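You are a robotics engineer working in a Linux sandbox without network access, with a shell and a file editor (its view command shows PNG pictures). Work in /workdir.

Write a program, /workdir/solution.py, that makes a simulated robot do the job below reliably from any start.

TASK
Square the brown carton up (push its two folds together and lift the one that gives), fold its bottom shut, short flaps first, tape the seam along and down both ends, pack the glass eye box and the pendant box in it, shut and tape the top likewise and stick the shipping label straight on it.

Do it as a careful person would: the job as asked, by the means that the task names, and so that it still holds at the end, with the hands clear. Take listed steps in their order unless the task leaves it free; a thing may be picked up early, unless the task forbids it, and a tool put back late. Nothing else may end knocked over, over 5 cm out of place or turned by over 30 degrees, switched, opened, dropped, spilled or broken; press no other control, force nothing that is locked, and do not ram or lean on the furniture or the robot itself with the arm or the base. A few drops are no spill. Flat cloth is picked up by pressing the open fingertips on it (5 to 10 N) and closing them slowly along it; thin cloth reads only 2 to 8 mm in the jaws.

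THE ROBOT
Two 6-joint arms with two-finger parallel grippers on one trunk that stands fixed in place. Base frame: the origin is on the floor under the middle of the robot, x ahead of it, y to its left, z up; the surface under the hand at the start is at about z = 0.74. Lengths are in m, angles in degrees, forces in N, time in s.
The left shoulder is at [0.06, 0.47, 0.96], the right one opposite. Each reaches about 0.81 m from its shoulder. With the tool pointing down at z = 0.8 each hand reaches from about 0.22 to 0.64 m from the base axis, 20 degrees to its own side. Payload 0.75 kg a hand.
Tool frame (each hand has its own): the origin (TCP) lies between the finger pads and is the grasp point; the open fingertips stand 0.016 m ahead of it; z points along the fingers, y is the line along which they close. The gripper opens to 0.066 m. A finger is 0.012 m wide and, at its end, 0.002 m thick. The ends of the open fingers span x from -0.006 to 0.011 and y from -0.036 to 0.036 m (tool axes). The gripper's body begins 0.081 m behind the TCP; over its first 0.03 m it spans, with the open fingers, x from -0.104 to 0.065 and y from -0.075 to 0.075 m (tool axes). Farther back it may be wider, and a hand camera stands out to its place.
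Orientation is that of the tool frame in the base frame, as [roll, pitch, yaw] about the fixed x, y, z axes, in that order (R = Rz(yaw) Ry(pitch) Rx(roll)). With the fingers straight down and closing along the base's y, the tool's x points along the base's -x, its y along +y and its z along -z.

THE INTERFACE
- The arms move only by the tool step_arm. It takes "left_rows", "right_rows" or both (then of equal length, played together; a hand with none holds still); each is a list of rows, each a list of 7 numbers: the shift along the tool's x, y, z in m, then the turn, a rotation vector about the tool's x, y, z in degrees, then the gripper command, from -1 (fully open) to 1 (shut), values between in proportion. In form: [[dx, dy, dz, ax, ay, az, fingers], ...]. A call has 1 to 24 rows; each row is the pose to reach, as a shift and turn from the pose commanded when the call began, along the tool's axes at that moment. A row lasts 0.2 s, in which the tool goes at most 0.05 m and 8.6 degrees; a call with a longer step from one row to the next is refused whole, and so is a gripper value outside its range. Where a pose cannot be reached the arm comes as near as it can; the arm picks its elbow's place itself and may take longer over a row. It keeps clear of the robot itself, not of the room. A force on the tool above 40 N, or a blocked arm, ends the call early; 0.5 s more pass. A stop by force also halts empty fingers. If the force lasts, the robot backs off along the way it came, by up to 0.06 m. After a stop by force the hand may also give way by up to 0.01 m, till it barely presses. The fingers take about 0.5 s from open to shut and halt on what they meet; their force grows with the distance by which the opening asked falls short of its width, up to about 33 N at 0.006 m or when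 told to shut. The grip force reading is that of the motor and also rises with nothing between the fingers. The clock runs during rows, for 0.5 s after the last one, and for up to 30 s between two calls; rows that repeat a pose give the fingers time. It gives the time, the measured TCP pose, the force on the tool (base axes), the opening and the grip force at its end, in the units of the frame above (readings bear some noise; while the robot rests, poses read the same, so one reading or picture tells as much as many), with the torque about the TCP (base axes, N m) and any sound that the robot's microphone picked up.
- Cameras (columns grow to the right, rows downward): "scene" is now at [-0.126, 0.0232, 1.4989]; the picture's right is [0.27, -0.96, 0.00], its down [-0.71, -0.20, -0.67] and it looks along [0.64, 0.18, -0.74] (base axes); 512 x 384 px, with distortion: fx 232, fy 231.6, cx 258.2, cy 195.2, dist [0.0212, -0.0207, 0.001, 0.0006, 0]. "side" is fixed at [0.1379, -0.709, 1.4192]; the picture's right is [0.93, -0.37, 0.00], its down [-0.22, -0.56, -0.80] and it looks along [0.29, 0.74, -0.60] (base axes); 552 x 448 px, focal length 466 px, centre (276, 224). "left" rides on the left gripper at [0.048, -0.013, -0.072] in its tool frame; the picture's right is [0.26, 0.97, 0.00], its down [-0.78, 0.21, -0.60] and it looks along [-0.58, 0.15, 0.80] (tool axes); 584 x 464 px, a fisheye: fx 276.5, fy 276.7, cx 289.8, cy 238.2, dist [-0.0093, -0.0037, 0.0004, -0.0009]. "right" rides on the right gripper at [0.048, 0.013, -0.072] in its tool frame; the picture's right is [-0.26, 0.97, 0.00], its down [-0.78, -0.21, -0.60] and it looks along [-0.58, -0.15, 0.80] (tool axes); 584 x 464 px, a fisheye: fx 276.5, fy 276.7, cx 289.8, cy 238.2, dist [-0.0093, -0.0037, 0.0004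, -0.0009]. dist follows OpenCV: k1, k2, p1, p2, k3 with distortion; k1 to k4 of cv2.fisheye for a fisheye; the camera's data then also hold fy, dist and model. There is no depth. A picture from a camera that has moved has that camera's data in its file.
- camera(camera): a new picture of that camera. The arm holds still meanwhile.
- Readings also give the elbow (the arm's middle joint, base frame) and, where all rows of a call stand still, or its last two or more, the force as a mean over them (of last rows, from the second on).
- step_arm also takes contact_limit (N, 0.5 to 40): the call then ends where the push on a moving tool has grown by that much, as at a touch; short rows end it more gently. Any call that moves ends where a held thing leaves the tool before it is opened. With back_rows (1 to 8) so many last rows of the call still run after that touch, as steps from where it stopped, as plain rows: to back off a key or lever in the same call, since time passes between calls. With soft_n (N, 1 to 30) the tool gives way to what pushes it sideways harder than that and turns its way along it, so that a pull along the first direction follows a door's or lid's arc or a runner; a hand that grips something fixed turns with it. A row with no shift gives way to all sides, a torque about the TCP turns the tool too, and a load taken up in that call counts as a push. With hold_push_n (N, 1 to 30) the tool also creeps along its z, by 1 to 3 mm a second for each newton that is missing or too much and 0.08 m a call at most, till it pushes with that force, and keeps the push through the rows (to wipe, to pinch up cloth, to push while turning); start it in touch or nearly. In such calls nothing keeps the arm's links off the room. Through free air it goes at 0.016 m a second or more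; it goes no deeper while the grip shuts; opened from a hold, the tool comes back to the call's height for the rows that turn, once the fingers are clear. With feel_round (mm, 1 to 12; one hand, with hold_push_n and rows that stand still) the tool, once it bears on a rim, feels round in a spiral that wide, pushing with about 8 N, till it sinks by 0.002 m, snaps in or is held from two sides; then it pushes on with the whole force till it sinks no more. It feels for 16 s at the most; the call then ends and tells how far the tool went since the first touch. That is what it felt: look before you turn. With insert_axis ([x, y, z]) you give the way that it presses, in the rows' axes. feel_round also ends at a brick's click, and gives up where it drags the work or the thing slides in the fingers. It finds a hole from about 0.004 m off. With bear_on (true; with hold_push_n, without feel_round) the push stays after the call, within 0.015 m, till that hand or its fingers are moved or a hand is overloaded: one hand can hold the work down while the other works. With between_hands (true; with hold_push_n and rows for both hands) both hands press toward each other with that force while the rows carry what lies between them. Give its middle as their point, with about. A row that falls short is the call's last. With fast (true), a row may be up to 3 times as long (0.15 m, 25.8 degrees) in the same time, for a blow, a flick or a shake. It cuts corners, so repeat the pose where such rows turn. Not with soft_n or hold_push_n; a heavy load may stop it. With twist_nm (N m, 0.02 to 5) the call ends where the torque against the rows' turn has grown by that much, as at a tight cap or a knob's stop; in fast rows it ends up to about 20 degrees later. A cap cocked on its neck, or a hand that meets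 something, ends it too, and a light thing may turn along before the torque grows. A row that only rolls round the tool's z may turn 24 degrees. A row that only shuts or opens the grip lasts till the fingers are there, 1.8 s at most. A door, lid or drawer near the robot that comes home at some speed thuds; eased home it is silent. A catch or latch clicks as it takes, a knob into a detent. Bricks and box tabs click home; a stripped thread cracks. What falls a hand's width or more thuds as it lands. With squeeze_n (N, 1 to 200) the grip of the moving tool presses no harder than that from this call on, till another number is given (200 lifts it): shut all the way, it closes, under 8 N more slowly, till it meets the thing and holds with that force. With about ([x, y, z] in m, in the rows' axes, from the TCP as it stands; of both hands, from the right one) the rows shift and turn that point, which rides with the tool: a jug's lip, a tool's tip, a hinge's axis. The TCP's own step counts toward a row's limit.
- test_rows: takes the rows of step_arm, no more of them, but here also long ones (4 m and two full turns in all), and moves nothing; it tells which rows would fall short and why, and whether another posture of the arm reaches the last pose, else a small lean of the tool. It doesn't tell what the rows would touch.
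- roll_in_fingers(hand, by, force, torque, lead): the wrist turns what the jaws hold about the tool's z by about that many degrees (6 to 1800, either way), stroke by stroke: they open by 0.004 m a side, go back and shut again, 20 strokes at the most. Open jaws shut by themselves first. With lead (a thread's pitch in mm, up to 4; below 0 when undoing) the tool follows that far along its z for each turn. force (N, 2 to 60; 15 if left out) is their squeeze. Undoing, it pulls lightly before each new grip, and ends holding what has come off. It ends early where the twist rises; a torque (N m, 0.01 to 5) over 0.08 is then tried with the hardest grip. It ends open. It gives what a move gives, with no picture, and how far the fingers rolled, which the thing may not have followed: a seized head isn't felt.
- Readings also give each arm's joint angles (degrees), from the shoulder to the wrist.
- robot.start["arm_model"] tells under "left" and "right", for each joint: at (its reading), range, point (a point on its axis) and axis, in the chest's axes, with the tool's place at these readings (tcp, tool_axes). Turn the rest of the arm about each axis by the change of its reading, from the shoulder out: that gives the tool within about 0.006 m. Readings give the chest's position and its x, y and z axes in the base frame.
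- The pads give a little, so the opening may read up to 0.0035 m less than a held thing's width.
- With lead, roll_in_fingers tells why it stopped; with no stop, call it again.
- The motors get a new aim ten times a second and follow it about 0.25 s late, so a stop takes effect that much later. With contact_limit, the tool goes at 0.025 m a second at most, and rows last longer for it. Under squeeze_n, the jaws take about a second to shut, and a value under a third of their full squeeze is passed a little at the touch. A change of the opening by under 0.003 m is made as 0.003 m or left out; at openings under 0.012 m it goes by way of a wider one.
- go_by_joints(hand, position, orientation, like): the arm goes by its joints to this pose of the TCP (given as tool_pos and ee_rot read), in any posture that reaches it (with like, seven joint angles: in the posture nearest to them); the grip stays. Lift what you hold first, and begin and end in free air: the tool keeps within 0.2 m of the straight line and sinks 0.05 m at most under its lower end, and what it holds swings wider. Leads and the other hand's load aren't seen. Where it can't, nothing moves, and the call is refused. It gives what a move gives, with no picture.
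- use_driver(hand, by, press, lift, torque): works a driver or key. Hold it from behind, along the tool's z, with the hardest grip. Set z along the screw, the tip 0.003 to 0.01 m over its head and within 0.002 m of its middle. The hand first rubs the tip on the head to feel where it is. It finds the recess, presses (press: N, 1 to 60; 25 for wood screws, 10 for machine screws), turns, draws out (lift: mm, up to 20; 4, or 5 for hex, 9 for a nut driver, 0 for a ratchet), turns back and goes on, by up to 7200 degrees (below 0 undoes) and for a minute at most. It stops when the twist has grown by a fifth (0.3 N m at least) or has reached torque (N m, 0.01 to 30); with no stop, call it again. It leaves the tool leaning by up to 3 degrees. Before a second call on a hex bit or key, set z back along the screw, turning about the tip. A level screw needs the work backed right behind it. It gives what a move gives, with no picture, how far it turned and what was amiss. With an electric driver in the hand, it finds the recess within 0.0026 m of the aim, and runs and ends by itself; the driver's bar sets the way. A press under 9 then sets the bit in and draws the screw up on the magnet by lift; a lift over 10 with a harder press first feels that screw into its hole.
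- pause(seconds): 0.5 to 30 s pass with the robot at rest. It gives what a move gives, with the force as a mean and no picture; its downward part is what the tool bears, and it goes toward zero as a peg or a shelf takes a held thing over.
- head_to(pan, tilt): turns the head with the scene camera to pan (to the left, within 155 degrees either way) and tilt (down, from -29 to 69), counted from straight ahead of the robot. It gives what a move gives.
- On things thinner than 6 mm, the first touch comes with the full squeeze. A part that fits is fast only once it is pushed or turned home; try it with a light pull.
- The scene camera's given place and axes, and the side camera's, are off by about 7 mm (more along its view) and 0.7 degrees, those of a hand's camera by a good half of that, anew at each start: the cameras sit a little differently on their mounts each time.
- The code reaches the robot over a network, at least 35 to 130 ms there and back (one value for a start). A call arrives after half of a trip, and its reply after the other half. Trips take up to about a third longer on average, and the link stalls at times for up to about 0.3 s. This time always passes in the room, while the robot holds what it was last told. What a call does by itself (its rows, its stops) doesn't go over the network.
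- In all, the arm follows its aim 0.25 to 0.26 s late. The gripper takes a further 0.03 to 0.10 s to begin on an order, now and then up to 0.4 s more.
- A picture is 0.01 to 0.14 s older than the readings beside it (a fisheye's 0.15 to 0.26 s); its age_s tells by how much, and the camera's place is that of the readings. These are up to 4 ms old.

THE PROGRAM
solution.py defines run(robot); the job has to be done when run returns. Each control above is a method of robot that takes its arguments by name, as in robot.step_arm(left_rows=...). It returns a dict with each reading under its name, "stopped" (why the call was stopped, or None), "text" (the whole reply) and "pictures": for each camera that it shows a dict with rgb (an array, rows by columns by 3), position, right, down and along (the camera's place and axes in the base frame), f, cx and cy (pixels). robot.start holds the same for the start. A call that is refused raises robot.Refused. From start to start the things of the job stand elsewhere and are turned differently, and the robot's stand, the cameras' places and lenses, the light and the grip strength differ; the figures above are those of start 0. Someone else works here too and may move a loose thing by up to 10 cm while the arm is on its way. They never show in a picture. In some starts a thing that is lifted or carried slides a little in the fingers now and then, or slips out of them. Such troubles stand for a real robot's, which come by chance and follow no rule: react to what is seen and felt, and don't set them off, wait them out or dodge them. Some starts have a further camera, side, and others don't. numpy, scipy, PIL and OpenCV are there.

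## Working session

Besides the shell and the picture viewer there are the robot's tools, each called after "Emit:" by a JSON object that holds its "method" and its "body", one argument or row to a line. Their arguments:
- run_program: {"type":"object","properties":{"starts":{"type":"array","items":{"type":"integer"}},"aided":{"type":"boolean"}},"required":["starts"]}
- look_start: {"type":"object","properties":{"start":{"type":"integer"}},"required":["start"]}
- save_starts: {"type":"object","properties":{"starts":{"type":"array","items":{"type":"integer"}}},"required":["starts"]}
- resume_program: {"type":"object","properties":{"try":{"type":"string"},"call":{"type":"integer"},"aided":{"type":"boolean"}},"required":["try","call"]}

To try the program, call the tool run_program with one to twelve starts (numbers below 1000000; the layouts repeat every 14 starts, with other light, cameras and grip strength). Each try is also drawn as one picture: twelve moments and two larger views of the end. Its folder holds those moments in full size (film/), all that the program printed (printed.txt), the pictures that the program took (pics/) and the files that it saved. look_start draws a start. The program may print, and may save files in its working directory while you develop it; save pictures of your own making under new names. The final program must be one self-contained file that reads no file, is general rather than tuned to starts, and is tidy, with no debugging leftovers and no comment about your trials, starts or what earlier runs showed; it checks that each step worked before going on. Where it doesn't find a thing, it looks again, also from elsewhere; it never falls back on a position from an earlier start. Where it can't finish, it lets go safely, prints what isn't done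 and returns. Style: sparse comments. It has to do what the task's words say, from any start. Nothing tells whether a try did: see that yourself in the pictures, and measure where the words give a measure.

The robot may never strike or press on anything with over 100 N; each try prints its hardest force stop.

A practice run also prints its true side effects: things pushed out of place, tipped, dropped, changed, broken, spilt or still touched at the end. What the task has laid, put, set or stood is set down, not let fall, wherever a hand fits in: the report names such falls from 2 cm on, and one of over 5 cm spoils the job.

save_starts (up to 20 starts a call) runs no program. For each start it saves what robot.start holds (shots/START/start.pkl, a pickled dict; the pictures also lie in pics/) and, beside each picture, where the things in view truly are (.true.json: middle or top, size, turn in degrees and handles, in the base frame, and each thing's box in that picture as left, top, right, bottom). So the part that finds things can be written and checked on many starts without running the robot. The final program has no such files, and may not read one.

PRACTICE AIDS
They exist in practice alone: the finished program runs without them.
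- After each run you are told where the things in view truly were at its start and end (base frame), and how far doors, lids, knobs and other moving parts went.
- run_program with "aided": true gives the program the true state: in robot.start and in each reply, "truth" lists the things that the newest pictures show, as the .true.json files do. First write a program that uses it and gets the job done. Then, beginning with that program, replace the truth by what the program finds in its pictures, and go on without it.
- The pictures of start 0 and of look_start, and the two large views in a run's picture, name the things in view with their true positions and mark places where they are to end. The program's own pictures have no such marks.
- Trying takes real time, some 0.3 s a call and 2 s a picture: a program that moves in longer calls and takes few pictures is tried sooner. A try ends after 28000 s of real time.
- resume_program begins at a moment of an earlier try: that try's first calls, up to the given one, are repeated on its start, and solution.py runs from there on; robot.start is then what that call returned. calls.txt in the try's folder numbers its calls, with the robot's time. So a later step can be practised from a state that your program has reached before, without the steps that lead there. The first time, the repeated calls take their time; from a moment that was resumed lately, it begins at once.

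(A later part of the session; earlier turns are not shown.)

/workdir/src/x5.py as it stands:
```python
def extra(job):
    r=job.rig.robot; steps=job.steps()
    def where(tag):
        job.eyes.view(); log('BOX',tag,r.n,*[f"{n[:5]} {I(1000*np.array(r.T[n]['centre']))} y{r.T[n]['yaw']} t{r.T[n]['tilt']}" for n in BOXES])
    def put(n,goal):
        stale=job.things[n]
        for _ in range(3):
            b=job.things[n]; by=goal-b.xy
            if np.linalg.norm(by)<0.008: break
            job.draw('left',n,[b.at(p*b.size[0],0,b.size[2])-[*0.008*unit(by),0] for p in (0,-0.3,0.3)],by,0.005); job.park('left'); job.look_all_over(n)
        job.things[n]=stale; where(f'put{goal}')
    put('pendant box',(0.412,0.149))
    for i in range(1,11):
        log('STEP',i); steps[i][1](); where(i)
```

Emit:
{"method": "resume_program", "body": {
  "try": "129_start70",
  "call": 66,
  "aided": true
}}

```text
start 70: the program ran to its end; ended at 979 s after 514 calls; force stops 1, the hardest at 40 N; side effects: none; picture: runs/132_start70/film.png
truly, at the start (base frame, m): brown carton middle [0.412, -0.028, 0.742], turned -90.0 degrees; glass eye box middle [0.297, 0.156, 0.765], turned -52.0 degrees; brown carton inside top [0.375, -0.028, 0.836], turned -90.0 degrees; pendant box middle [0.402, 0.206, 0.76], turned 94.0 degrees; shipping label middle [0.51, 0.18, 0.815], turned -90.0 degrees; brown carton left bottom flap middle [0.326, -0.015, 0.749], turned to 0.0 degrees (shut 90.0, open 0.0); brown carton front bottom flap middle [0.322, -0.028, 0.742], turned to 0.0 degrees (shut 90.0, open 0.0); brown carton left wall middle [0.412, -0.015, 0.749], turned to 2.0 degrees (shut 90.0, open 0.0); brown carton back bottom flap middle [0.322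, -0.212, 0.752], turned to 0.0 degrees (shut 90.0, open 0.0); brown carton back wall middle [0.412, -0.212, 0.752], turned to 178.0 degrees (shut 90.0, open 0.0); brown carton right bottom flap middle [0.326, -0.225, 0.745], turned to -0.0 degrees (shut 90.0, open 0.0); label feeder middle [0.536, 0.18, 0.777], turned -90.0 degrees; brown carton right wall middle [0.412, -0.225, 0.745], turned to 2.0 degrees (shut 90.0, open 0.0); brown carton left top flap middle [0.498, -0.015, 0.749], turned to 0.0 degrees (shut 90.0, open 0.0); brown carton front top flap middle [0.502, -0.028, 0.742], turned to 0.0 degrees (shut 90.0, open 0.0); brown carton back top flap middle [0.502, -0.212, 0.752], turned to 0.0 degrees (shut 90.0, open 0.0)
truly, at the end (base frame, m): brown carton middle [0.27, -0.093, 0.785], turned 95.0 degrees; glass eye box middle [0.386, -0.13, 0.772], turned 8.0 degrees; brown carton inside top [0.364, -0.084, 0.748], turned 95.0 degrees; pendant box middle [0.387, -0.047, 0.767], turned -176.0 degrees; shipping label middle [0.51, 0.18, 0.815], turned -90.0 degrees; brown carton right top flap middle [0.352, 0.039, 0.869], turned to -17.9 degrees (shut 90.0, open 0.0); brown carton back top flap middle [0.459, -0.07, 0.875], turned to -1.2 degrees (shut 90.0, open 0.0); brown carton front top flap middle [0.27, -0.093, 0.875], turned to -0.1 degrees (shut 90.0, open 0.0); brown carton left top flap middle [0.376, -0.204, 0.868], turned to -20.0 degrees (shut 90.0, open 0.0); brown carton right wall middle [0.354, 0.025, 0.785], turned to 88.4 degrees (shut 90.0, open 0.0); brown carton back wall middle [0.457, -0.07, 0.785], turned to 91.6 degrees (shut 90.0, open 0.0); brown carton right bottom flap middle [0.359, -0.022, 0.746], turned to 89.7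 degrees (shut 90.0, open 0.0); brown carton left wall middle [0.374, -0.188, 0.785], turned to 88.4 degrees (shut 90.0, open 0.0); brown carton back bottom flap middle [0.411, -0.075, 0.742], turned to 89.9 degrees (shut 90.0, open 0.0); brown carton front bottom flap middle [0.317, -0.089, 0.742], turned to 89.9 degrees (shut 90.0, open 0.0); brown carton left bottom flap middle [0.368, -0.142, 0.746], turned to 89.7 degrees (shut 90.0, open 0.0)
truly, parts that move: brown carton left bottom flap turns from 90 (shut) to 0 (open) degrees: 0 at the start, -41.1 to 96.8 on the way, 89.7 at the end; brown carton front bottom flap turns from 90 (shut) to 0 (open) degrees: 0 at the start, -2.3 to 90.4 on the way, 89.9 at the end; brown carton left wall turns from 90 (shut) to 0 (open) degrees: 2 at the start, 2 to 135 on the way, 88.4 at the end; brown carton back bottom flap turns from 90 (shut) to 0 (open) degrees: 0 at the start, -4.5 to 90.3 on the way, 89.9 at the end; brown carton back wall turns from 90 (shut) to 0 (open) degrees: 178 at the start, 45 to 178 on the way, 91.6 at the end; brown carton right bottom flap turns from 90 (shut) to 0 (open) degrees: -0 at the start, -40.8 to 93.2 on the way, 89.7 at the end; brown carton right wall turns from 90 (shut) to 0 (open) degrees: 2 at the start, 2 to 135 on the way, 88.4 at the end; brown carton left top flap turns from 90 (shut) to 0 (open) degrees: 0 at the start, -40.6 to 1.2 on the way, -20 at the end
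```

```bash
cd /workdir; grep -E "BOX|NOTE (out|draw|\()|RETRY|ERROR|REJ|SEE.*(purple|teal)" runs/132_start70/log.txt | cut -c1-170 | head -70;  grep -B8 -m1 RETRY runs/132_start70/log.txt | cut -c1-150
```

```text
  NOTE draw [ 0.   -0.06] 0.031
  SEE 76 s q0.82/0.67 purple (421,153,740) y-84 | e7,-1 a1.6
  NOTE draw [-0.01 -0.  ] 0.026
  SEE 87 s q0.84/0.58 purple (418,149,740) y-84 | e6,-1 a0.6
BOX put(0.412, 0.149) 90 penda 412,150,760 y95.0 t0 glass 297,156,765 y-52.0 t0
RETRY stopped in row 1 (left hand): the force on the tool passed its limit at 40 N (the readings are from after the stop); the commanded pose is now the measured one; try
  SEE 105 s q0.84/0.49 purple (423,145,740) y-83 | e6,0 a1.3
  SEE 107 s q0.86/0.56 purple (424,149,740) y-83 | e7,4 a0.9
  SEE 111 s q0.77/0.95 teal (303,156,740) y-53 | e6,0 a-0.9
  NOTE out 0.017 0.003
  NOTE draw [-0.02  0.03] 0.026
  SEE 125 s q0.75/0.85 purple (404,174,740) y-81 | e5,-1 a2.6
BOX 1 181 penda 399,184,760 y96.0 t0 glass 297,156,765 y-52.0 t0
BOX 2 209 penda 399,184,760 y96.0 t0 glass 297,156,765 y-52.0 t0
BOX 3 243 penda 399,184,760 y96.0 t0 glass 297,156,765 y-52.0 t0
BOX 4 254 penda 399,184,760 y96.0 t0 glass 297,156,765 y-52.0 t0
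BOX 5 324 penda 399,184,760 y96.0 t0 glass 297,156,765 y-52.0 t0
BOX 6 361 penda 399,184,760 y96.0 t0 glass 297,156,765 y-52.0 t0
BOX 7 433 penda 399,184,760 y96.0 t0 glass 297,156,765 y-52.0 t0
BOX 8 492 penda 399,184,760 y96.0 t0 glass 297,156,765 y-52.0 t0
  SEE 493 s q0.74/0.87 purple (404,183,740) y-83 | e5,-1 a0.7
  SEE 496 s q0.80/0.87 teal (303,155,740) y-52 | e6,-1 a0.1
  NOTE (0, -7, 26, 0.008) -0.0021 [0.02  0.027 0.043 0.039]
  SEE 501 l q0.72/0.26 teal (300,162,740) y-52 | e3,6 a0.5
  SEE 503 l q0.80/0.43 teal (321,118,740) y-54 | e5,1 a-1.2
  SEE 507 s q0.70/0.55 teal (323,115,740) y-51 | e7,-2 a1.9
  SEE 509 s q0.79/0.62 teal (324,119,740) y-53 | e8,2 a0.1
  NOTE (0, -14, 34, -0.008) -0.0082 [0.019 0.028 0.032 0.027]
  SEE 514 l q0.75/0.27 teal (321,119,740) y-54 | e5,2 a-1.1
  SEE 519 l q0.83/0.33 teal (322,118,740) y-54 | e6,1 a-1.1
BOX 9 544 penda 399,184,760 y96.0 t0 glass 384,-124,772 y4.0 t0
  SEE 545 s q0.77/0.87 purple (404,182,740) y-83 | e5,-2 a1.0
  NOTE (0, 14, 26, -0.008) -0.0114 [0.008 0.014 0.02  0.029]
  SEE 551 l q0.64/0.32 purple (400,190,740) y-82 | e1,6 a2.4
  SEE 553 l q0.68/0.49 purple (402,185,740) y-84 | e3,1 a0.2
BOX 10 580 penda 387,-47,767 y-176.0 t0 glass 386,-130,772 y8.0 t0
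STEP 1
  NOTE detour l 11 0 0
  NOTE detour r 14 0 0
91 162s l(410,92,806) e-1,-2,1 r0 F-3,3,2 w0.0 r(436,-321,815) e0,0,0 r0 F0,0,3 w66.0  
  SEE 92 s q0.98/0.79 (418,-119,747) az-89.9 sh2.0 L0 R0 F0 K0 | e6,1,0 a0.1 TRUE sh2 L0 R-0 F0 K0 t0
93 164s l(410,92,781) e1,-4,15 r1 F-4,5,24 w0.0 r(435,-322,790) e1,-1,0 r0 F1,0,1 w66.0  
94 165s l(410,92,764) e4,-7,32 r2 F-11,12,36 w0.0 r(435,-322,773) e0,-1,1 r0 F0,0,2 w66.0  
96 168s l(416,84,797) e0,0,0 r0 F2,-1,3 w0.3  
RETRY stopped in row 1 (left hand): the force on the tool passed its limit at 40 N (the readings are from after the stop); the commanded pose is now t
```

```bash
cd /workdir/src; python3 final.py; cp /workdir/solution.py /workdir/tmp/final_133.py; wc /workdir/solution.py; ls /workdir/runs | tail -5; diff /workdir/tmp/final_131.py /workdir/solution.py
```

```text
/workdir/solution.py 2096 lines, longest 140
 2095 11365 97957 /workdir/solution.py
131_start74
131_start75
131_start76
131_start77
132_start70
1004a1005,1019
>     def find_boxes(self):
>         """Finds the boxes that are still to be packed again, and names those that have been moved."""
>         before = {name: self.things[name] for name in BOXES if name in self.things}
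>         for name in before:
>             with suppress(Trouble):
>                 self.look_all_over(name)
>         return [name for name, box in before.items() if has_moved(box, self.things[name], 0.03)]
> 
>     def start_over(self, shapes):
>         """Takes the hands away, finds the carton in one of these shapes, and slides boxes clear that have been moved."""
>         self.withdraw(*SIDE)
>         self.carton = self.find('carton', shapes, reach=0.2)
>         for name in self.find_boxes():
>             self.draw_box_out(name)
> 
1241c1256,1258
<             return {h: pose for h, pose in self.near_flaps(carton, AJAR, back=back).items() if h in hands}
---
>             """The jaws stay upright, since following a leaning wall would straighten the wrist."""
>             leaning, square = (self.near_flaps(shape, AJAR, back=back) for shape in (carton, carton.with_shear(90)))
>             return {h: (leaning[h][0], square[h][1], AJAR) for h in hands}
1300d1316
<             self.withdraw(*SIDE)
1303c1319
<             self.carton = self.find('carton', [standing, *(lying.with_shear(s) for s in (FLAT, 18, 36, 56, 78))], reach=0.2)
---
>             self.start_over([standing, *(lying.with_shear(s) for s in (FLAT, 18, 36, 56, 78))])
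1349d1364
<             self.withdraw(*SIDE)
1352c1367
<             self.carton = self.find('carton', [
---
>             self.start_over([
1355c1370
<                 Carton(np.array([*xy, TABLE + WALL / 2 + CARD / 2]), -90, far_end_shut=True).with_flaps(L=-15, R=-15)], reach=0.2)
---
>                 Carton(np.array([*xy, TABLE + WALL / 2 + CARD / 2]), -90, far_end_shut=True).with_flaps(L=-15, R=-15)])
1550,1553d1564
<         def recover():
<             self.withdraw(*SIDE)
<             self.carton = self.find('carton', [self.carton.moved((0, 0), by) for by in (0, -60, 60)], reach=0.2)
< 
1557c1568
<             self.persist(stroke, recover)
---
>             self.persist(stroke, lambda: self.start_over([self.carton.moved((0, 0), by) for by in (0, -60, 60)]))
1964c1975
<                 self.look_all_over(name)
---
>                 self.find_boxes()
1966a1978
>         self.find_boxes()
```

Emit:
{"method": "run_program", "body": {
  "starts": [78,79,80,81,82,83]
}}

```text
start 78: the program ran to its end; ended at 1367 s after 738 calls; force stops 0; side effects: none; picture: runs/133_start78/film.png
truly, at the start (base frame, m): brown carton middle [0.412, -0.028, 0.742], turned -90.0 degrees; glass eye box middle [0.313, 0.259, 0.765], turned -91.0 degrees; brown carton inside top [0.375, -0.028, 0.836], turned -90.0 degrees; pendant box middle [0.4, 0.18, 0.76], turned -93.0 degrees; shipping label middle [0.51, 0.18, 0.815], turned -90.0 degrees; brown carton left bottom flap middle [0.326, -0.015, 0.749], turned to 0.0 degrees (shut 90.0, open 0.0); brown carton front bottom flap middle [0.322, -0.028, 0.742], turned to 0.0 degrees (shut 90.0, open 0.0); brown carton back bottom flap middle [0.322, -0.212, 0.752], turned to 0.0 degrees (shut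 90.0, open 0.0); brown carton left wall middle [0.412, -0.015, 0.749], turned to 2.0 degrees (shut 90.0, open 0.0); brown carton back wall middle [0.412, -0.212, 0.752], turned to 178.0 degrees (shut 90.0, open 0.0); brown carton right bottom flap middle [0.326, -0.225, 0.745], turned to -0.0 degrees (shut 90.0, open 0.0); brown carton right wall middle [0.412, -0.225, 0.745], turned to 2.0 degrees (shut 90.0, open 0.0); brown carton left top flap middle [0.498, -0.015, 0.749], turned to 0.0 degrees (shut 90.0, open 0.0); brown carton front top flap middle [0.502, -0.028, 0.742], turned to 0.0 degrees (shut 90.0, open 0.0); brown carton back top flap middle [0.502, -0.212, 0.752], turned to 0.0 degrees (shut 90.0, open 0.0); label feeder middle [0.536, 0.18, 0.777], turned -90.0 degrees
truly, at the end (base frame, m): brown carton middle [0.44, -0.009, 0.785], turned -44.0 degrees; glass eye box middle [0.326, -0.057, 0.772], turned -130.0 degrees; brown carton inside top [0.374, -0.076, 0.748], turned -44.0 degrees; pendant box middle [0.382, -0.115, 0.767], turned 48.0 degrees; shipping label middle [0.409, -0.045, 0.83], turned -135.0 degrees; brown carton back top flap middle [0.345, -0.114, 0.828], turned to 90.1 degrees (shut 90.0, open 0.0); brown carton back wall middle [0.312, -0.148, 0.785], turned to 91.8 degrees (shut 90.0, open 0.0); brown carton right top flap middle [0.418, -0.121, 0.824], turned to 90.0 degrees (shut 90.0, open 0.0); brown carton right wall middle [0.453, -0.153, 0.785], turned to 88.2 degrees (shut 90.0, open 0.0); red tape gun middle [0.478, -0.424, 0.769], turned 10.0 degrees; brown carton left top flap middle [0.334, -0.036, 0.824], turned to 90.0 degrees (shut 90.0, open 0.0); brown carton front top flap middle [0.407, -0.042, 0.828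], turned to 90.2 degrees (shut 90.0, open 0.0); brown carton back bottom flap middle [0.345, -0.114, 0.742], turned to 90.0 degrees (shut 90.0, open 0.0); brown carton right bottom flap middle [0.418, -0.121, 0.745], turned to 89.7 degrees (shut 90.0, open 0.0); label feeder middle [0.536, 0.18, 0.777], turned -90.0 degrees; brown carton left wall middle [0.299, -0.004, 0.785], turned to 88.2 degrees (shut 90.0, open 0.0)
truly, parts that move: brown carton left bottom flap turns from 90 (shut) to 0 (open) degrees: 0 at the start, -39.5 to 93.4 on the way, 89.7 at the end; brown carton front bottom flap turns from 90 (shut) to 0 (open) degrees: 0 at the start, -1.3 to 90.4 on the way, 90 at the end; brown carton back bottom flap turns from 90 (shut) to 0 (open) degrees: 0 at the start, -4.8 to 90.2 on the way, 90 at the end; brown carton left wall turns from 90 (shut) to 0 (open) degrees: 2 at the start, 2 to 135 on the way, 88.2 at the end; brown carton back wall turns from 90 (shut) to 0 (open) degrees: 178 at the start, 45 to 178 on the way, 91.8 at the end; brown carton right bottom flap turns from 90 (shut) to 0 (open) degrees: -0 at the start, -39.3 to 93.1 on the way, 89.7 at the end; brown carton right wall turns from 90 (shut) to 0 (open) degrees: 2 at the start, 2 to 135 on the way, 88.2 at the end; brown carton left top flap turns from 90 (shut) to 0 (open) degrees: 0 at the start, -39.1 to 95.1 on the way, 90 at the end
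The carton is packed, taped and labelled.

start 79: the program ran to its end; ended at 1583 s after 851 calls; force stops 0; side effects: none; picture: runs/133_start79/film.png
truly, at the start (base frame, m): glass eye box middle [0.26, 0.268, 0.765], turned 105.0 degrees; brown carton inside top [0.325, -0.028, 0.836], turned -90.0 degrees; pendant box middle [0.298, 0.153, 0.76], turned 164.0 degrees; shipping label middle [0.46, 0.18, 0.815], turned -90.0 degrees; brown carton left wall middle [0.362, -0.015, 0.749], turned to 2.0 degrees (shut 90.0, open 0.0); brown carton left bottom flap middle [0.276, -0.015, 0.749], turned to 0.0 degrees (shut 90.0, open 0.0); brown carton front bottom flap middle [0.272, -0.028, 0.742], turned to 0.0 degrees (shut 90.0, open 0.0); brown carton left top flap middle [0.448, -0.015, 0.749], turned to 0.0 degrees (shut 90.0, open 0.0); brown carton back wall middle [0.362, -0.212, 0.752], turned to 178.0 degrees (shut 90.0, open 0.0); brown carton front top flap middle [0.452, -0.028, 0.742], turned to 0.0 degrees (shut 90.0, open 0.0); brown carton back bottom flap middle [0.272, -0.212, 0.752], turned to 0.0 degrees (shut 90.0, open 0.0); brown carton back top flap middle [0.452, -0.212, 0.752], turned to 0.0 degrees (shut 90.0, open 0.0); label feeder middle [0.486, 0.18, 0.777], turned -90.0 degrees; red tape gun middle [0.424, -0.426, 0.769], turned 10.0 degrees
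truly, at the end (base frame, m): brown carton middle [0.437, -0.008, 0.785], turned -43.0 degrees; glass eye box middle [0.328, -0.056, 0.772], turned -130.0 degrees; brown carton inside top [0.373, -0.077, 0.748], turned -43.0 degrees; pendant box middle [0.387, -0.114, 0.767], turned 45.0 degrees; shipping label middle [0.399, -0.049, 0.83], turned -134.0 degrees; brown carton back top flap middle [0.344, -0.115, 0.828], turned to 89.7 degrees (shut 90.0, open 0.0); brown carton back wall middle [0.311, -0.149, 0.785], turned to 91.6 degrees (shut 90.0, open 0.0); red tape gun middle [0.419, -0.427, 0.769], turned 11.0 degrees; brown carton right top flap middle [0.417, -0.12, 0.824], turned to 90.0 degrees (shut 90.0, open 0.0); brown carton right wall middle [0.452, -0.152, 0.785], turned to 88.4 degrees (shut 90.0, open 0.0); label feeder middle [0.486, 0.18, 0.777], turned -90.0 degrees; brown carton left top flap middle [0.331, -0.037, 0.824], turned to 90.0 degrees (shut 90.0, open 0.0); brown carton back bottom flap middle [0.344, -0.115, 0.742], turned to 90.0 degrees (shut 90.0, open 0.0); brown carton front top flap middle [0.405, -0.042, 0.828], turned to 90.2 degrees (shut 90.0, open 0.0); brown carton right bottom flap middle [0.417, -0.12, 0.745], turned to 89.8 degrees (shut 90.0, open 0.0); brown carton left wall middle [0.296, -0.005, 0.785], turned to 88.4 degrees (shut 90.0, open 0.0)
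truly, parts that move: brown carton left wall turns from 90 (shut) to 0 (open) degrees: 2 at the start, 2 to 135 on the way, 88.4 at the end; brown carton left bottom flap turns from 90 (shut) to 0 (open) degrees: 0 at the start, -40 to 92.7 on the way, 89.7 at the end; brown carton front bottom flap turns from 90 (shut) to 0 (open) degrees: 0 at the start, -1.9 to 90.3 on the way, 90 at the end; brown carton left top flap turns from 90 (shut) to 0 (open) degrees: 0 at the start, -39.4 to 94.6 on the way, 90 at the end; brown carton back wall turns from 90 (shut) to 0 (open) degrees: 178 at the start, 45 to 178 on the way, 91.6 at the end; brown carton front top flap turns from 90 (shut) to 0 (open) degrees: 0 at the start, -3.6 to 90.3 on the way, 90.2 at the end; brown carton back bottom flap turns from 90 (shut) to 0 (open) degrees: 0 at the start, -3.3 to 90.3 on the way, 90 at the end; brown carton back top flap turns from 90 (shut) to 0 (open) degrees: 0 at the start, -4.7 to 90.3 on the way, 89.7 at the end
the tape did not tear off where it should; trying again
the tape did not come over the rim; trying again
The carton is packed, taped and labelled.

start 80: the program ran to its end; ended at 1341 s after 728 calls; force stops 0; side effects: none; picture: runs/133_start80/film.png
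truly, at the start (base frame, m): brown carton middle [0.446, -0.042, 0.742], turned -91.0 degrees; glass eye box middle [0.362, 0.175, 0.765], turned -86.0 degrees; brown carton inside top [0.409, -0.041, 0.836], turned -91.0 degrees; pendant box middle [0.45, 0.18, 0.76], turned -93.0 degrees; shipping label middle [0.56, 0.18, 0.815], turned -90.0 degrees; brown carton left bottom flap middle [0.36, -0.028, 0.749], turned to 0.0 degrees (shut 90.0, open 0.0); brown carton front bottom flap middle [0.356, -0.04, 0.742], turned to 0.0 degrees (shut 90.0, open 0.0); brown carton back bottom flap middle [0.353, -0.225, 0.752], turned to 0.0 degrees (shut 90.0, open 0.0); brown carton left wall middle [0.446, -0.029, 0.749], turned to 2.0 degrees (shut 90.0, open 0.0); brown carton back wall middle [0.443, -0.226, 0.752], turned to 178.0 degrees (shut 90.0, open 0.0); label feeder middle [0.586, 0.18, 0.777], turned -90.0 degrees; brown carton left top flap middle [0.532, -0.03, 0.749], turned to 0.0 degrees (shut 90.0, open 0.0); brown carton front top flap middle [0.536, -0.043, 0.742], turned to 0.0 degrees (shut 90.0, open 0.0); brown carton back top flap middle [0.533, -0.228, 0.752], turned to 0.0 degrees (shut 90.0, open 0.0); red tape gun middle [0.524, -0.426, 0.769], turned 10.0 degrees
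truly, at the end (base frame, m): brown carton middle [0.44, -0.004, 0.785], turned -42.0 degrees; glass eye box middle [0.334, -0.056, 0.772], turned -129.0 degrees; brown carton inside top [0.378, -0.074, 0.748], turned -42.0 degrees; pendant box middle [0.393, -0.111, 0.767], turned 48.0 degrees; shipping label middle [0.407, -0.045, 0.83], turned -132.0 degrees; brown carton back top flap middle [0.349, -0.113, 0.828], turned to 90.0 degrees (shut 90.0, open 0.0); brown carton back wall middle [0.318, -0.148, 0.785], turned to 91.4 degrees (shut 90.0, open 0.0); brown carton right top flap middle [0.423, -0.116, 0.824], turned to 90.0 degrees (shut 90.0, open 0.0); brown carton right wall middle [0.459, -0.147, 0.785], turned to 88.6 degrees (shut 90.0, open 0.0); brown carton left top flap middle [0.335, -0.035, 0.824], turned to 90.0 degrees (shut 90.0, open 0.0); brown carton back bottom flap middle [0.349, -0.113, 0.742], turned to 90.0 degrees (shut 90.0, open 0.0); brown carton front top flap middle [0.409, -0.039, 0.828], turned to 90.2 degrees (shut 90.0, open 0.0); red tape gun middle [0.525, -0.43, 0.769], turned 10.0 degrees; brown carton right bottom flap middle [0.423, -0.116, 0.745], turned to 89.7 degrees (shut 90.0, open 0.0); brown carton left wall middle [0.299, -0.005, 0.785], turned to 88.6 degrees (shut 90.0, open 0.0); brown carton left bottom flap middle [0.335, -0.035, 0.745], turned to 89.7 degrees (shut 90.0, open 0.0)
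truly, parts that move: brown carton left bottom flap turns from 90 (shut) to 0 (open) degrees: 0 at the start, -40.7 to 95 on the way, 89.7 at the end; brown carton front bottom flap turns from 90 (shut) to 0 (open) degrees: 0 at the start, -1.5 to 90.3 on the way, 90 at the end; brown carton back bottom flap turns from 90 (shut) to 0 (open) degrees: 0 at the start, -5.4 to 90.3 on the way, 90 at the end; brown carton left wall turns from 90 (shut) to 0 (open) degrees: 2 at the start, 2 to 135 on the way, 88.6 at the end; brown carton back wall turns from 90 (shut) to 0 (open) degrees: 178 at the start, 45 to 178 on the way, 91.4 at the end; brown carton left top flap turns from 90 (shut) to 0 (open) degrees: 0 at the start, -41.4 to 93 on the way, 90 at the end; brown carton front top flap turns from 90 (shut) to 0 (open) degrees: 0 at the start, -3 to 90.3 on the way, 90.2 at the end; brown carton back top flap turns from 90 (shut) to 0 (open) degrees: 0 at the start, -6.5 to 90.3 on the way, 90 at the end
The carton is packed, taped and labelled.

start 81: the program ran to its end; ended at 1442 s after 779 calls; force stops 0; side effects: none; picture: runs/133_start81/film.png
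truly, at the start (base frame, m): brown carton middle [0.502, -0.06, 0.742], turned -90.0 degrees; glass eye box middle [0.341, 0.203, 0.765], turned 64.0 degrees; brown carton inside top [0.465, -0.06, 0.836], turned -90.0 degrees; pendant box middle [0.44, 0.172, 0.76], turned -98.0 degrees; shipping label middle [0.533, 0.218, 0.815], turned -90.0 degrees; brown carton left bottom flap middle [0.416, -0.047, 0.749], turned to 0.0 degrees (shut 90.0, open 0.0); brown carton front bottom flap middle [0.412, -0.06, 0.742], turned to 0.0 degrees (shut 90.0, open 0.0); brown carton back bottom flap middle [0.411, -0.245, 0.752], turned to 0.0 degrees (shut 90.0, open 0.0); brown carton left wall middle [0.502, -0.048, 0.749], turned to 2.0 degrees (shut 90.0, open 0.0); brown carton back wall middle [0.501, -0.245, 0.752], turned to 178.0 degrees (shut 90.0, open 0.0); brown carton left top flap middle [0.588, -0.048, 0.749], turned to 0.0 degrees (shut 90.0, open 0.0); brown carton front top flap middle [0.592, -0.061, 0.742], turned to 0.0 degrees (shut 90.0, open 0.0); brown carton back top flap middle [0.591, -0.246, 0.752], turned to 0.0 degrees (shut 90.0, open 0.0); label feeder middle [0.559, 0.218, 0.777], turned -90.0 degrees; red tape gun middle [0.585, -0.411, 0.769], turned -3.0 degrees; leaflet middle [0.805, -0.005, 0.873], turned -97.0 degrees
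truly, at the end (base frame, m): brown carton middle [0.439, -0.013, 0.785], turned -44.0 degrees; glass eye box middle [0.328, -0.058, 0.772], turned -128.0 degrees; brown carton inside top [0.373, -0.08, 0.748], turned -44.0 degrees; pendant box middle [0.39, -0.112, 0.767], turned 46.0 degrees; shipping label middle [0.404, -0.047, 0.83], turned -135.0 degrees; brown carton back top flap middle [0.344, -0.118, 0.828], turned to 90.0 degrees (shut 90.0, open 0.0); brown carton back wall middle [0.311, -0.151, 0.785], turned to 91.8 degrees (shut 90.0, open 0.0); brown carton right top flap middle [0.417, -0.125, 0.824], turned to 90.0 degrees (shut 90.0, open 0.0); brown carton right wall middle [0.451, -0.157, 0.785], turned to 88.2 degrees (shut 90.0, open 0.0); brown carton left top flap middle [0.333, -0.039, 0.824], turned to 90.0 degrees (shut 90.0, open 0.0); brown carton back bottom flap middle [0.344, -0.118, 0.742], turned to 90.0 degrees (shut 90.0, open 0.0); brown carton front top flap middle [0.406, -0.046, 0.828], turned to 90.2 degrees (shut 90.0, open 0.0); brown carton right bottom flap middle [0.417, -0.125, 0.745], turned to 89.7 degrees (shut 90.0, open 0.0); label feeder middle [0.559, 0.218, 0.777], turned -90.0 degrees; brown carton left wall middle [0.298, -0.007, 0.785], turned to 88.2 degrees (shut 90.0, open 0.0); brown carton left bottom flap middle [0.333, -0.039, 0.745], turned to 89.7 degrees (shut 90.0, open 0.0)
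truly, parts that move: brown carton left bottom flap turns from 90 (shut) to 0 (open) degrees: 0 at the start, -40.5 to 94 on the way, 89.7 at the end; brown carton front bottom flap turns from 90 (shut) to 0 (open) degrees: 0 at the start, -1.4 to 90.4 on the way, 90 at the end; brown carton back bottom flap turns from 90 (shut) to 0 (open) degrees: 0 at the start, -4.4 to 90.3 on the way, 90 at the end; brown carton left wall turns from 90 (shut) to 0 (open) degrees: 2 at the start, 2 to 135 on the way, 88.2 at the end; brown carton back wall turns from 90 (shut) to 0 (open) degrees: 178 at the start, 45 to 178 on the way, 91.8 at the end; brown carton left top flap turns from 90 (shut) to 0 (open) degrees: 0 at the start, -40.2 to 94.6 on the way, 90 at the end; brown carton front top flap turns from 90 (shut) to 0 (open) degrees: 0 at the start, -3 to 90.3 on the way, 90.2 at the end; brown carton back top flap turns from 90 (shut) to 0 (open) degrees: 0 at the start, -5.9 to 90.3 on the way, 90 at the end
stopped in row 4 (left hand): the held thing left the tool; the commanded pose is now the measured one; trying again
The carton is packed, taped and labelled.

start 82: the program ran to its end; ended at 1586 s after 829 calls; force stops 2, the hardest at 40 N; side effects: none; picture: runs/133_start82/film.png
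truly, at the start (base frame, m): glass eye box middle [0.29, 0.163, 0.765], turned -104.0 degrees; brown carton inside top [0.375, -0.028, 0.836], turned -90.0 degrees; pendant box middle [0.4, 0.18, 0.76], turned -93.0 degrees; shipping label middle [0.51, 0.18, 0.815], turned -90.0 degrees; brown carton left bottom flap middle [0.326, -0.015, 0.749], turned to 0.0 degrees (shut 90.0, open 0.0); brown carton front bottom flap middle [0.322, -0.028, 0.742], turned to 0.0 degrees (shut 90.0, open 0.0); brown carton left wall middle [0.412, -0.015, 0.749], turned to 2.0 degrees (shut 90.0, open 0.0); brown carton back bottom flap middle [0.322, -0.212, 0.752], turned to 0.0 degrees (shut 90.0, open 0.0); brown carton left top flap middle [0.498, -0.015, 0.749], turned to 0.0 degrees (shut 90.0, open 0.0); brown carton back wall middle [0.412, -0.212, 0.752], turned to 178.0 degrees (shut 90.0, open 0.0); brown carton front top flap middle [0.502, -0.028, 0.742], turned to 0.0 degrees (shut 90.0, open 0.0); brown carton right bottom flap middle [0.326, -0.225, 0.745], turned to -0.0 degrees (shut 90.0, open 0.0); brown carton right wall middle [0.412, -0.225, 0.745], turned to 2.0 degrees (shut 90.0, open 0.0); brown carton back top flap middle [0.502, -0.212, 0.752], turned to 0.0 degrees (shut 90.0, open 0.0); brown carton right top flap middle [0.498, -0.225, 0.745], turned to -0.0 degrees (shut 90.0, open 0.0); label feeder middle [0.536, 0.18, 0.777], turned -90.0 degrees
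truly, at the end (base frame, m): brown carton middle [0.437, -0.007, 0.785], turned -43.0 degrees; glass eye box middle [0.335, -0.052, 0.772], turned -129.0 degrees; brown carton inside top [0.373, -0.076, 0.748], turned -43.0 degrees; pendant box middle [0.395, -0.107, 0.767], turned 47.0 degrees; shipping label middle [0.398, -0.043, 0.83], turned -133.0 degrees; brown carton back top flap middle [0.344, -0.114, 0.828], turned to 89.9 degrees (shut 90.0, open 0.0); brown carton back wall middle [0.312, -0.148, 0.785], turned to 91.7 degrees (shut 90.0, open 0.0); brown carton right top flap middle [0.418, -0.119, 0.824], turned to 90.0 degrees (shut 90.0, open 0.0); brown carton right wall middle [0.453, -0.15, 0.785], turned to 88.3 degrees (shut 90.0, open 0.0); red tape gun middle [0.477, -0.426, 0.769], turned 10.0 degrees; brown carton left top flap middle [0.332, -0.036, 0.824], turned to 90.0 degrees (shut 90.0, open 0.0); brown carton back bottom flap middle [0.344, -0.114, 0.742], turned to 90.0 degrees (shut 90.0, open 0.0); brown carton front top flap middle [0.405, -0.041, 0.828], turned to 90.2 degrees (shut 90.0, open 0.0); brown carton right bottom flap middle [0.418, -0.119, 0.745], turned to 89.7 degrees (shut 90.0, open 0.0); label feeder middle [0.536, 0.18, 0.777], turned -90.0 degrees; brown carton left wall middle [0.296, -0.005, 0.785], turned to 88.3 degrees (shut 90.0, open 0.0)
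truly, parts that move: brown carton left bottom flap turns from 90 (shut) to 0 (open) degrees: 0 at the start, -40.7 to 95 on the way, 89.7 at the end; brown carton front bottom flap turns from 90 (shut) to 0 (open) degrees: 0 at the start, -1.5 to 90.3 on the way, 90 at the end; brown carton left wall turns from 90 (shut) to 0 (open) degrees: 2 at the start, 2 to 135 on the way, 88.3 at the end; brown carton back bottom flap turns from 90 (shut) to 0 (open) degrees: 0 at the start, -3.5 to 90.3 on the way, 90 at the end; brown carton left top flap turns from 90 (shut) to 0 (open) degrees: 0 at the start, -42.4 to 95.1 on the way, 90 at the end; brown carton back wall turns from 90 (shut) to 0 (open) degrees: 178 at the start, 45 to 178 on the way, 91.7 at the end; brown carton front top flap turns from 90 (shut) to 0 (open) degrees: 0 at the start, -2.8 to 90.3 on the way, 90.2 at the end; brown carton right bottom flap turns from 90 (shut) to 0 (open) degrees: -0 at the start, -40.6 to 94 on the way, 89.7 at the end
stopped in row 22 (left hand): the force on the tool passed its limit at 40 N (the readings are from after the stop); the commanded pose is now the measured one; trying again
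the tape did not take on the end wall; trying again
stopped in row 7 (right hand): the force on the tool passed its limit at 40 N (the readings are from after the stop); the commanded pose is now the measured one; trying again
The carton is packed, taped and labelled.

start 83: the program ran to its end; ended at 1433 s after 749 calls; force stops 0; side effects: none; picture: runs/133_start83/film.png
truly, at the start (base frame, m): brown carton middle [0.362, 0.072, 0.742], turned -90.0 degrees; glass eye box middle [0.262, 0.275, 0.765], turned -86.0 degrees; brown carton inside top [0.325, 0.072, 0.836], turned -90.0 degrees; pendant box middle [0.349, 0.3, 0.76], turned -94.0 degrees; shipping label middle [0.46, 0.28, 0.815], turned -90.0 degrees; brown carton back wall middle [0.362, -0.112, 0.752], turned to 178.0 degrees (shut 90.0, open 0.0); brown carton left wall middle [0.362, 0.085, 0.749], turned to 2.0 degrees (shut 90.0, open 0.0); brown carton back bottom flap middle [0.272, -0.112, 0.752], turned to 0.0 degrees (shut 90.0, open 0.0); brown carton back top flap middle [0.452, -0.112, 0.752], turned to 0.0 degrees (shut 90.0, open 0.0); brown carton left bottom flap middle [0.276, 0.085, 0.749], turned to 0.0 degrees (shut 90.0, open 0.0); brown carton right bottom flap middle [0.276, -0.125, 0.745], turned to -0.0 degrees (shut 90.0, open 0.0); brown carton front bottom flap middle [0.272, 0.072, 0.742], turned to 0.0 degrees (shut 90.0, open 0.0); brown carton left top flap middle [0.448, 0.085, 0.749], turned to 0.0 degrees (shut 90.0, open 0.0); brown carton front top flap middle [0.452, 0.072, 0.742], turned to 0.0 degrees (shut 90.0, open 0.0); label feeder middle [0.486, 0.28, 0.777], turned -90.0 degrees; red tape gun middle [0.424, -0.326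, 0.769], turned 10.0 degrees
truly, at the end (base frame, m): brown carton middle [0.443, -0.011, 0.785], turned -45.0 degrees; glass eye box middle [0.33, -0.056, 0.772], turned 51.0 degrees; brown carton inside top [0.377, -0.078, 0.748], turned -45.0 degrees; pendant box middle [0.393, -0.11, 0.767], turned 46.0 degrees; shipping label middle [0.411, -0.052, 0.83], turned -135.0 degrees; brown carton back top flap middle [0.348, -0.115, 0.828], turned to 90.0 degrees (shut 90.0, open 0.0); red tape gun middle [0.425, -0.323, 0.769], turned 11.0 degrees; brown carton back wall middle [0.315, -0.149, 0.785], turned to 91.7 degrees (shut 90.0, open 0.0); brown carton right top flap middle [0.421, -0.123, 0.824], turned to 90.0 degrees (shut 90.0, open 0.0); label feeder middle [0.486, 0.28, 0.777], turned -90.0 degrees; brown carton right wall middle [0.455, -0.155, 0.785], turned to 88.3 degrees (shut 90.0, open 0.0); brown carton left top flap middle [0.337, -0.037, 0.824], turned to 90.0 degrees (shut 90.0, open 0.0); brown carton front top flap middle [0.41, -0.044, 0.828], turned to 90.2 degrees (shut 90.0, open 0.0); brown carton back bottom flap middle [0.348, -0.115, 0.742], turned to 90.0 degrees (shut 90.0, open 0.0); brown carton right bottom flap middle [0.421, -0.123, 0.745], turned to 89.7 degrees (shut 90.0, open 0.0); brown carton left wall middle [0.303, -0.005, 0.785], turned to 88.3 degrees (shut 90.0, open 0.0)
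truly, parts that move: brown carton back wall turns from 90 (shut) to 0 (open) degrees: 178 at the start, 45 to 178 on the way, 91.7 at the end; brown carton left wall turns from 90 (shut) to 0 (open) degrees: 2 at the start, 2 to 135 on the way, 88.3 at the end; brown carton back bottom flap turns from 90 (shut) to 0 (open) degrees: 0 at the start, -4.5 to 90.3 on the way, 90 at the end; brown carton back top flap turns from 90 (shut) to 0 (open) degrees: 0 at the start, -5.1 to 90.3 on the way, 90 at the end; brown carton left bottom flap turns from 90 (shut) to 0 (open) degrees: 0 at the start, -40.4 to 93.7 on the way, 89.7 at the end; brown carton right bottom flap turns from 90 (shut) to 0 (open) degrees: -0 at the start, -40.7 to 93.4 on the way, 89.7 at the end; brown carton front bottom flap turns from 90 (shut) to 0 (open) degrees: 0 at the start, -1.2 to 90.3 on the way, 90 at the end; brown carton left top flap turns from 90 (shut) to 0 (open) degrees: 0 at the start, -40.5 to 93.7 on the way, 90 at the end
the carton did not open; trying again
The carton is packed, taped and labelled.
```

```bash
cd /workdir; cat tmp/tvu.py; python3 tmp/tvu.py 133_start78 133_start79 133_start80; cp tmp/m.png tmp/m1.png; python3 tmp/tvu.py 133_start81 133_start82 133_start83; cp tmp/m.png tmp/m2.png
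```

```text
# tvu.py run.. : montage of the tape-check pictures of unaided runs
import sys,glob,json,os,numpy as np
from PIL import Image,ImageDraw
ims=[]
for run in sys.argv[1:]:
    fs=sorted(glob.glob(f'/workdir/runs/{run}/pics/*_right.json'),key=lambda f:int(os.path.basename(f).split('_')[0]))
    for f in fs:
        n=int(os.path.basename(f).split('_')[0]); j=json.load(open(f)); p=j.get('position')
        if n>150 and p and p[1]>-0.33 and j['along'][1]>0.2:
            im=Image.open(f[:-4]+'png').convert('RGB').crop((120,40,460,400)).resize((204,216)); ImageDraw.Draw(im).text((3,3),f'{run[9:]}:{n}',fill=(255,0,0)); ims.append(im)
cols=min(7,len(ims)); W=Image.new('RGB',(204*cols,216*((len(ims)+cols-1)//cols)))
for i,m in enumerate(ims): W.paste(m,(i%cols*204,i//cols*216))
W.save('/workdir/tmp/m.png'); print(len(ims))
12
12
```

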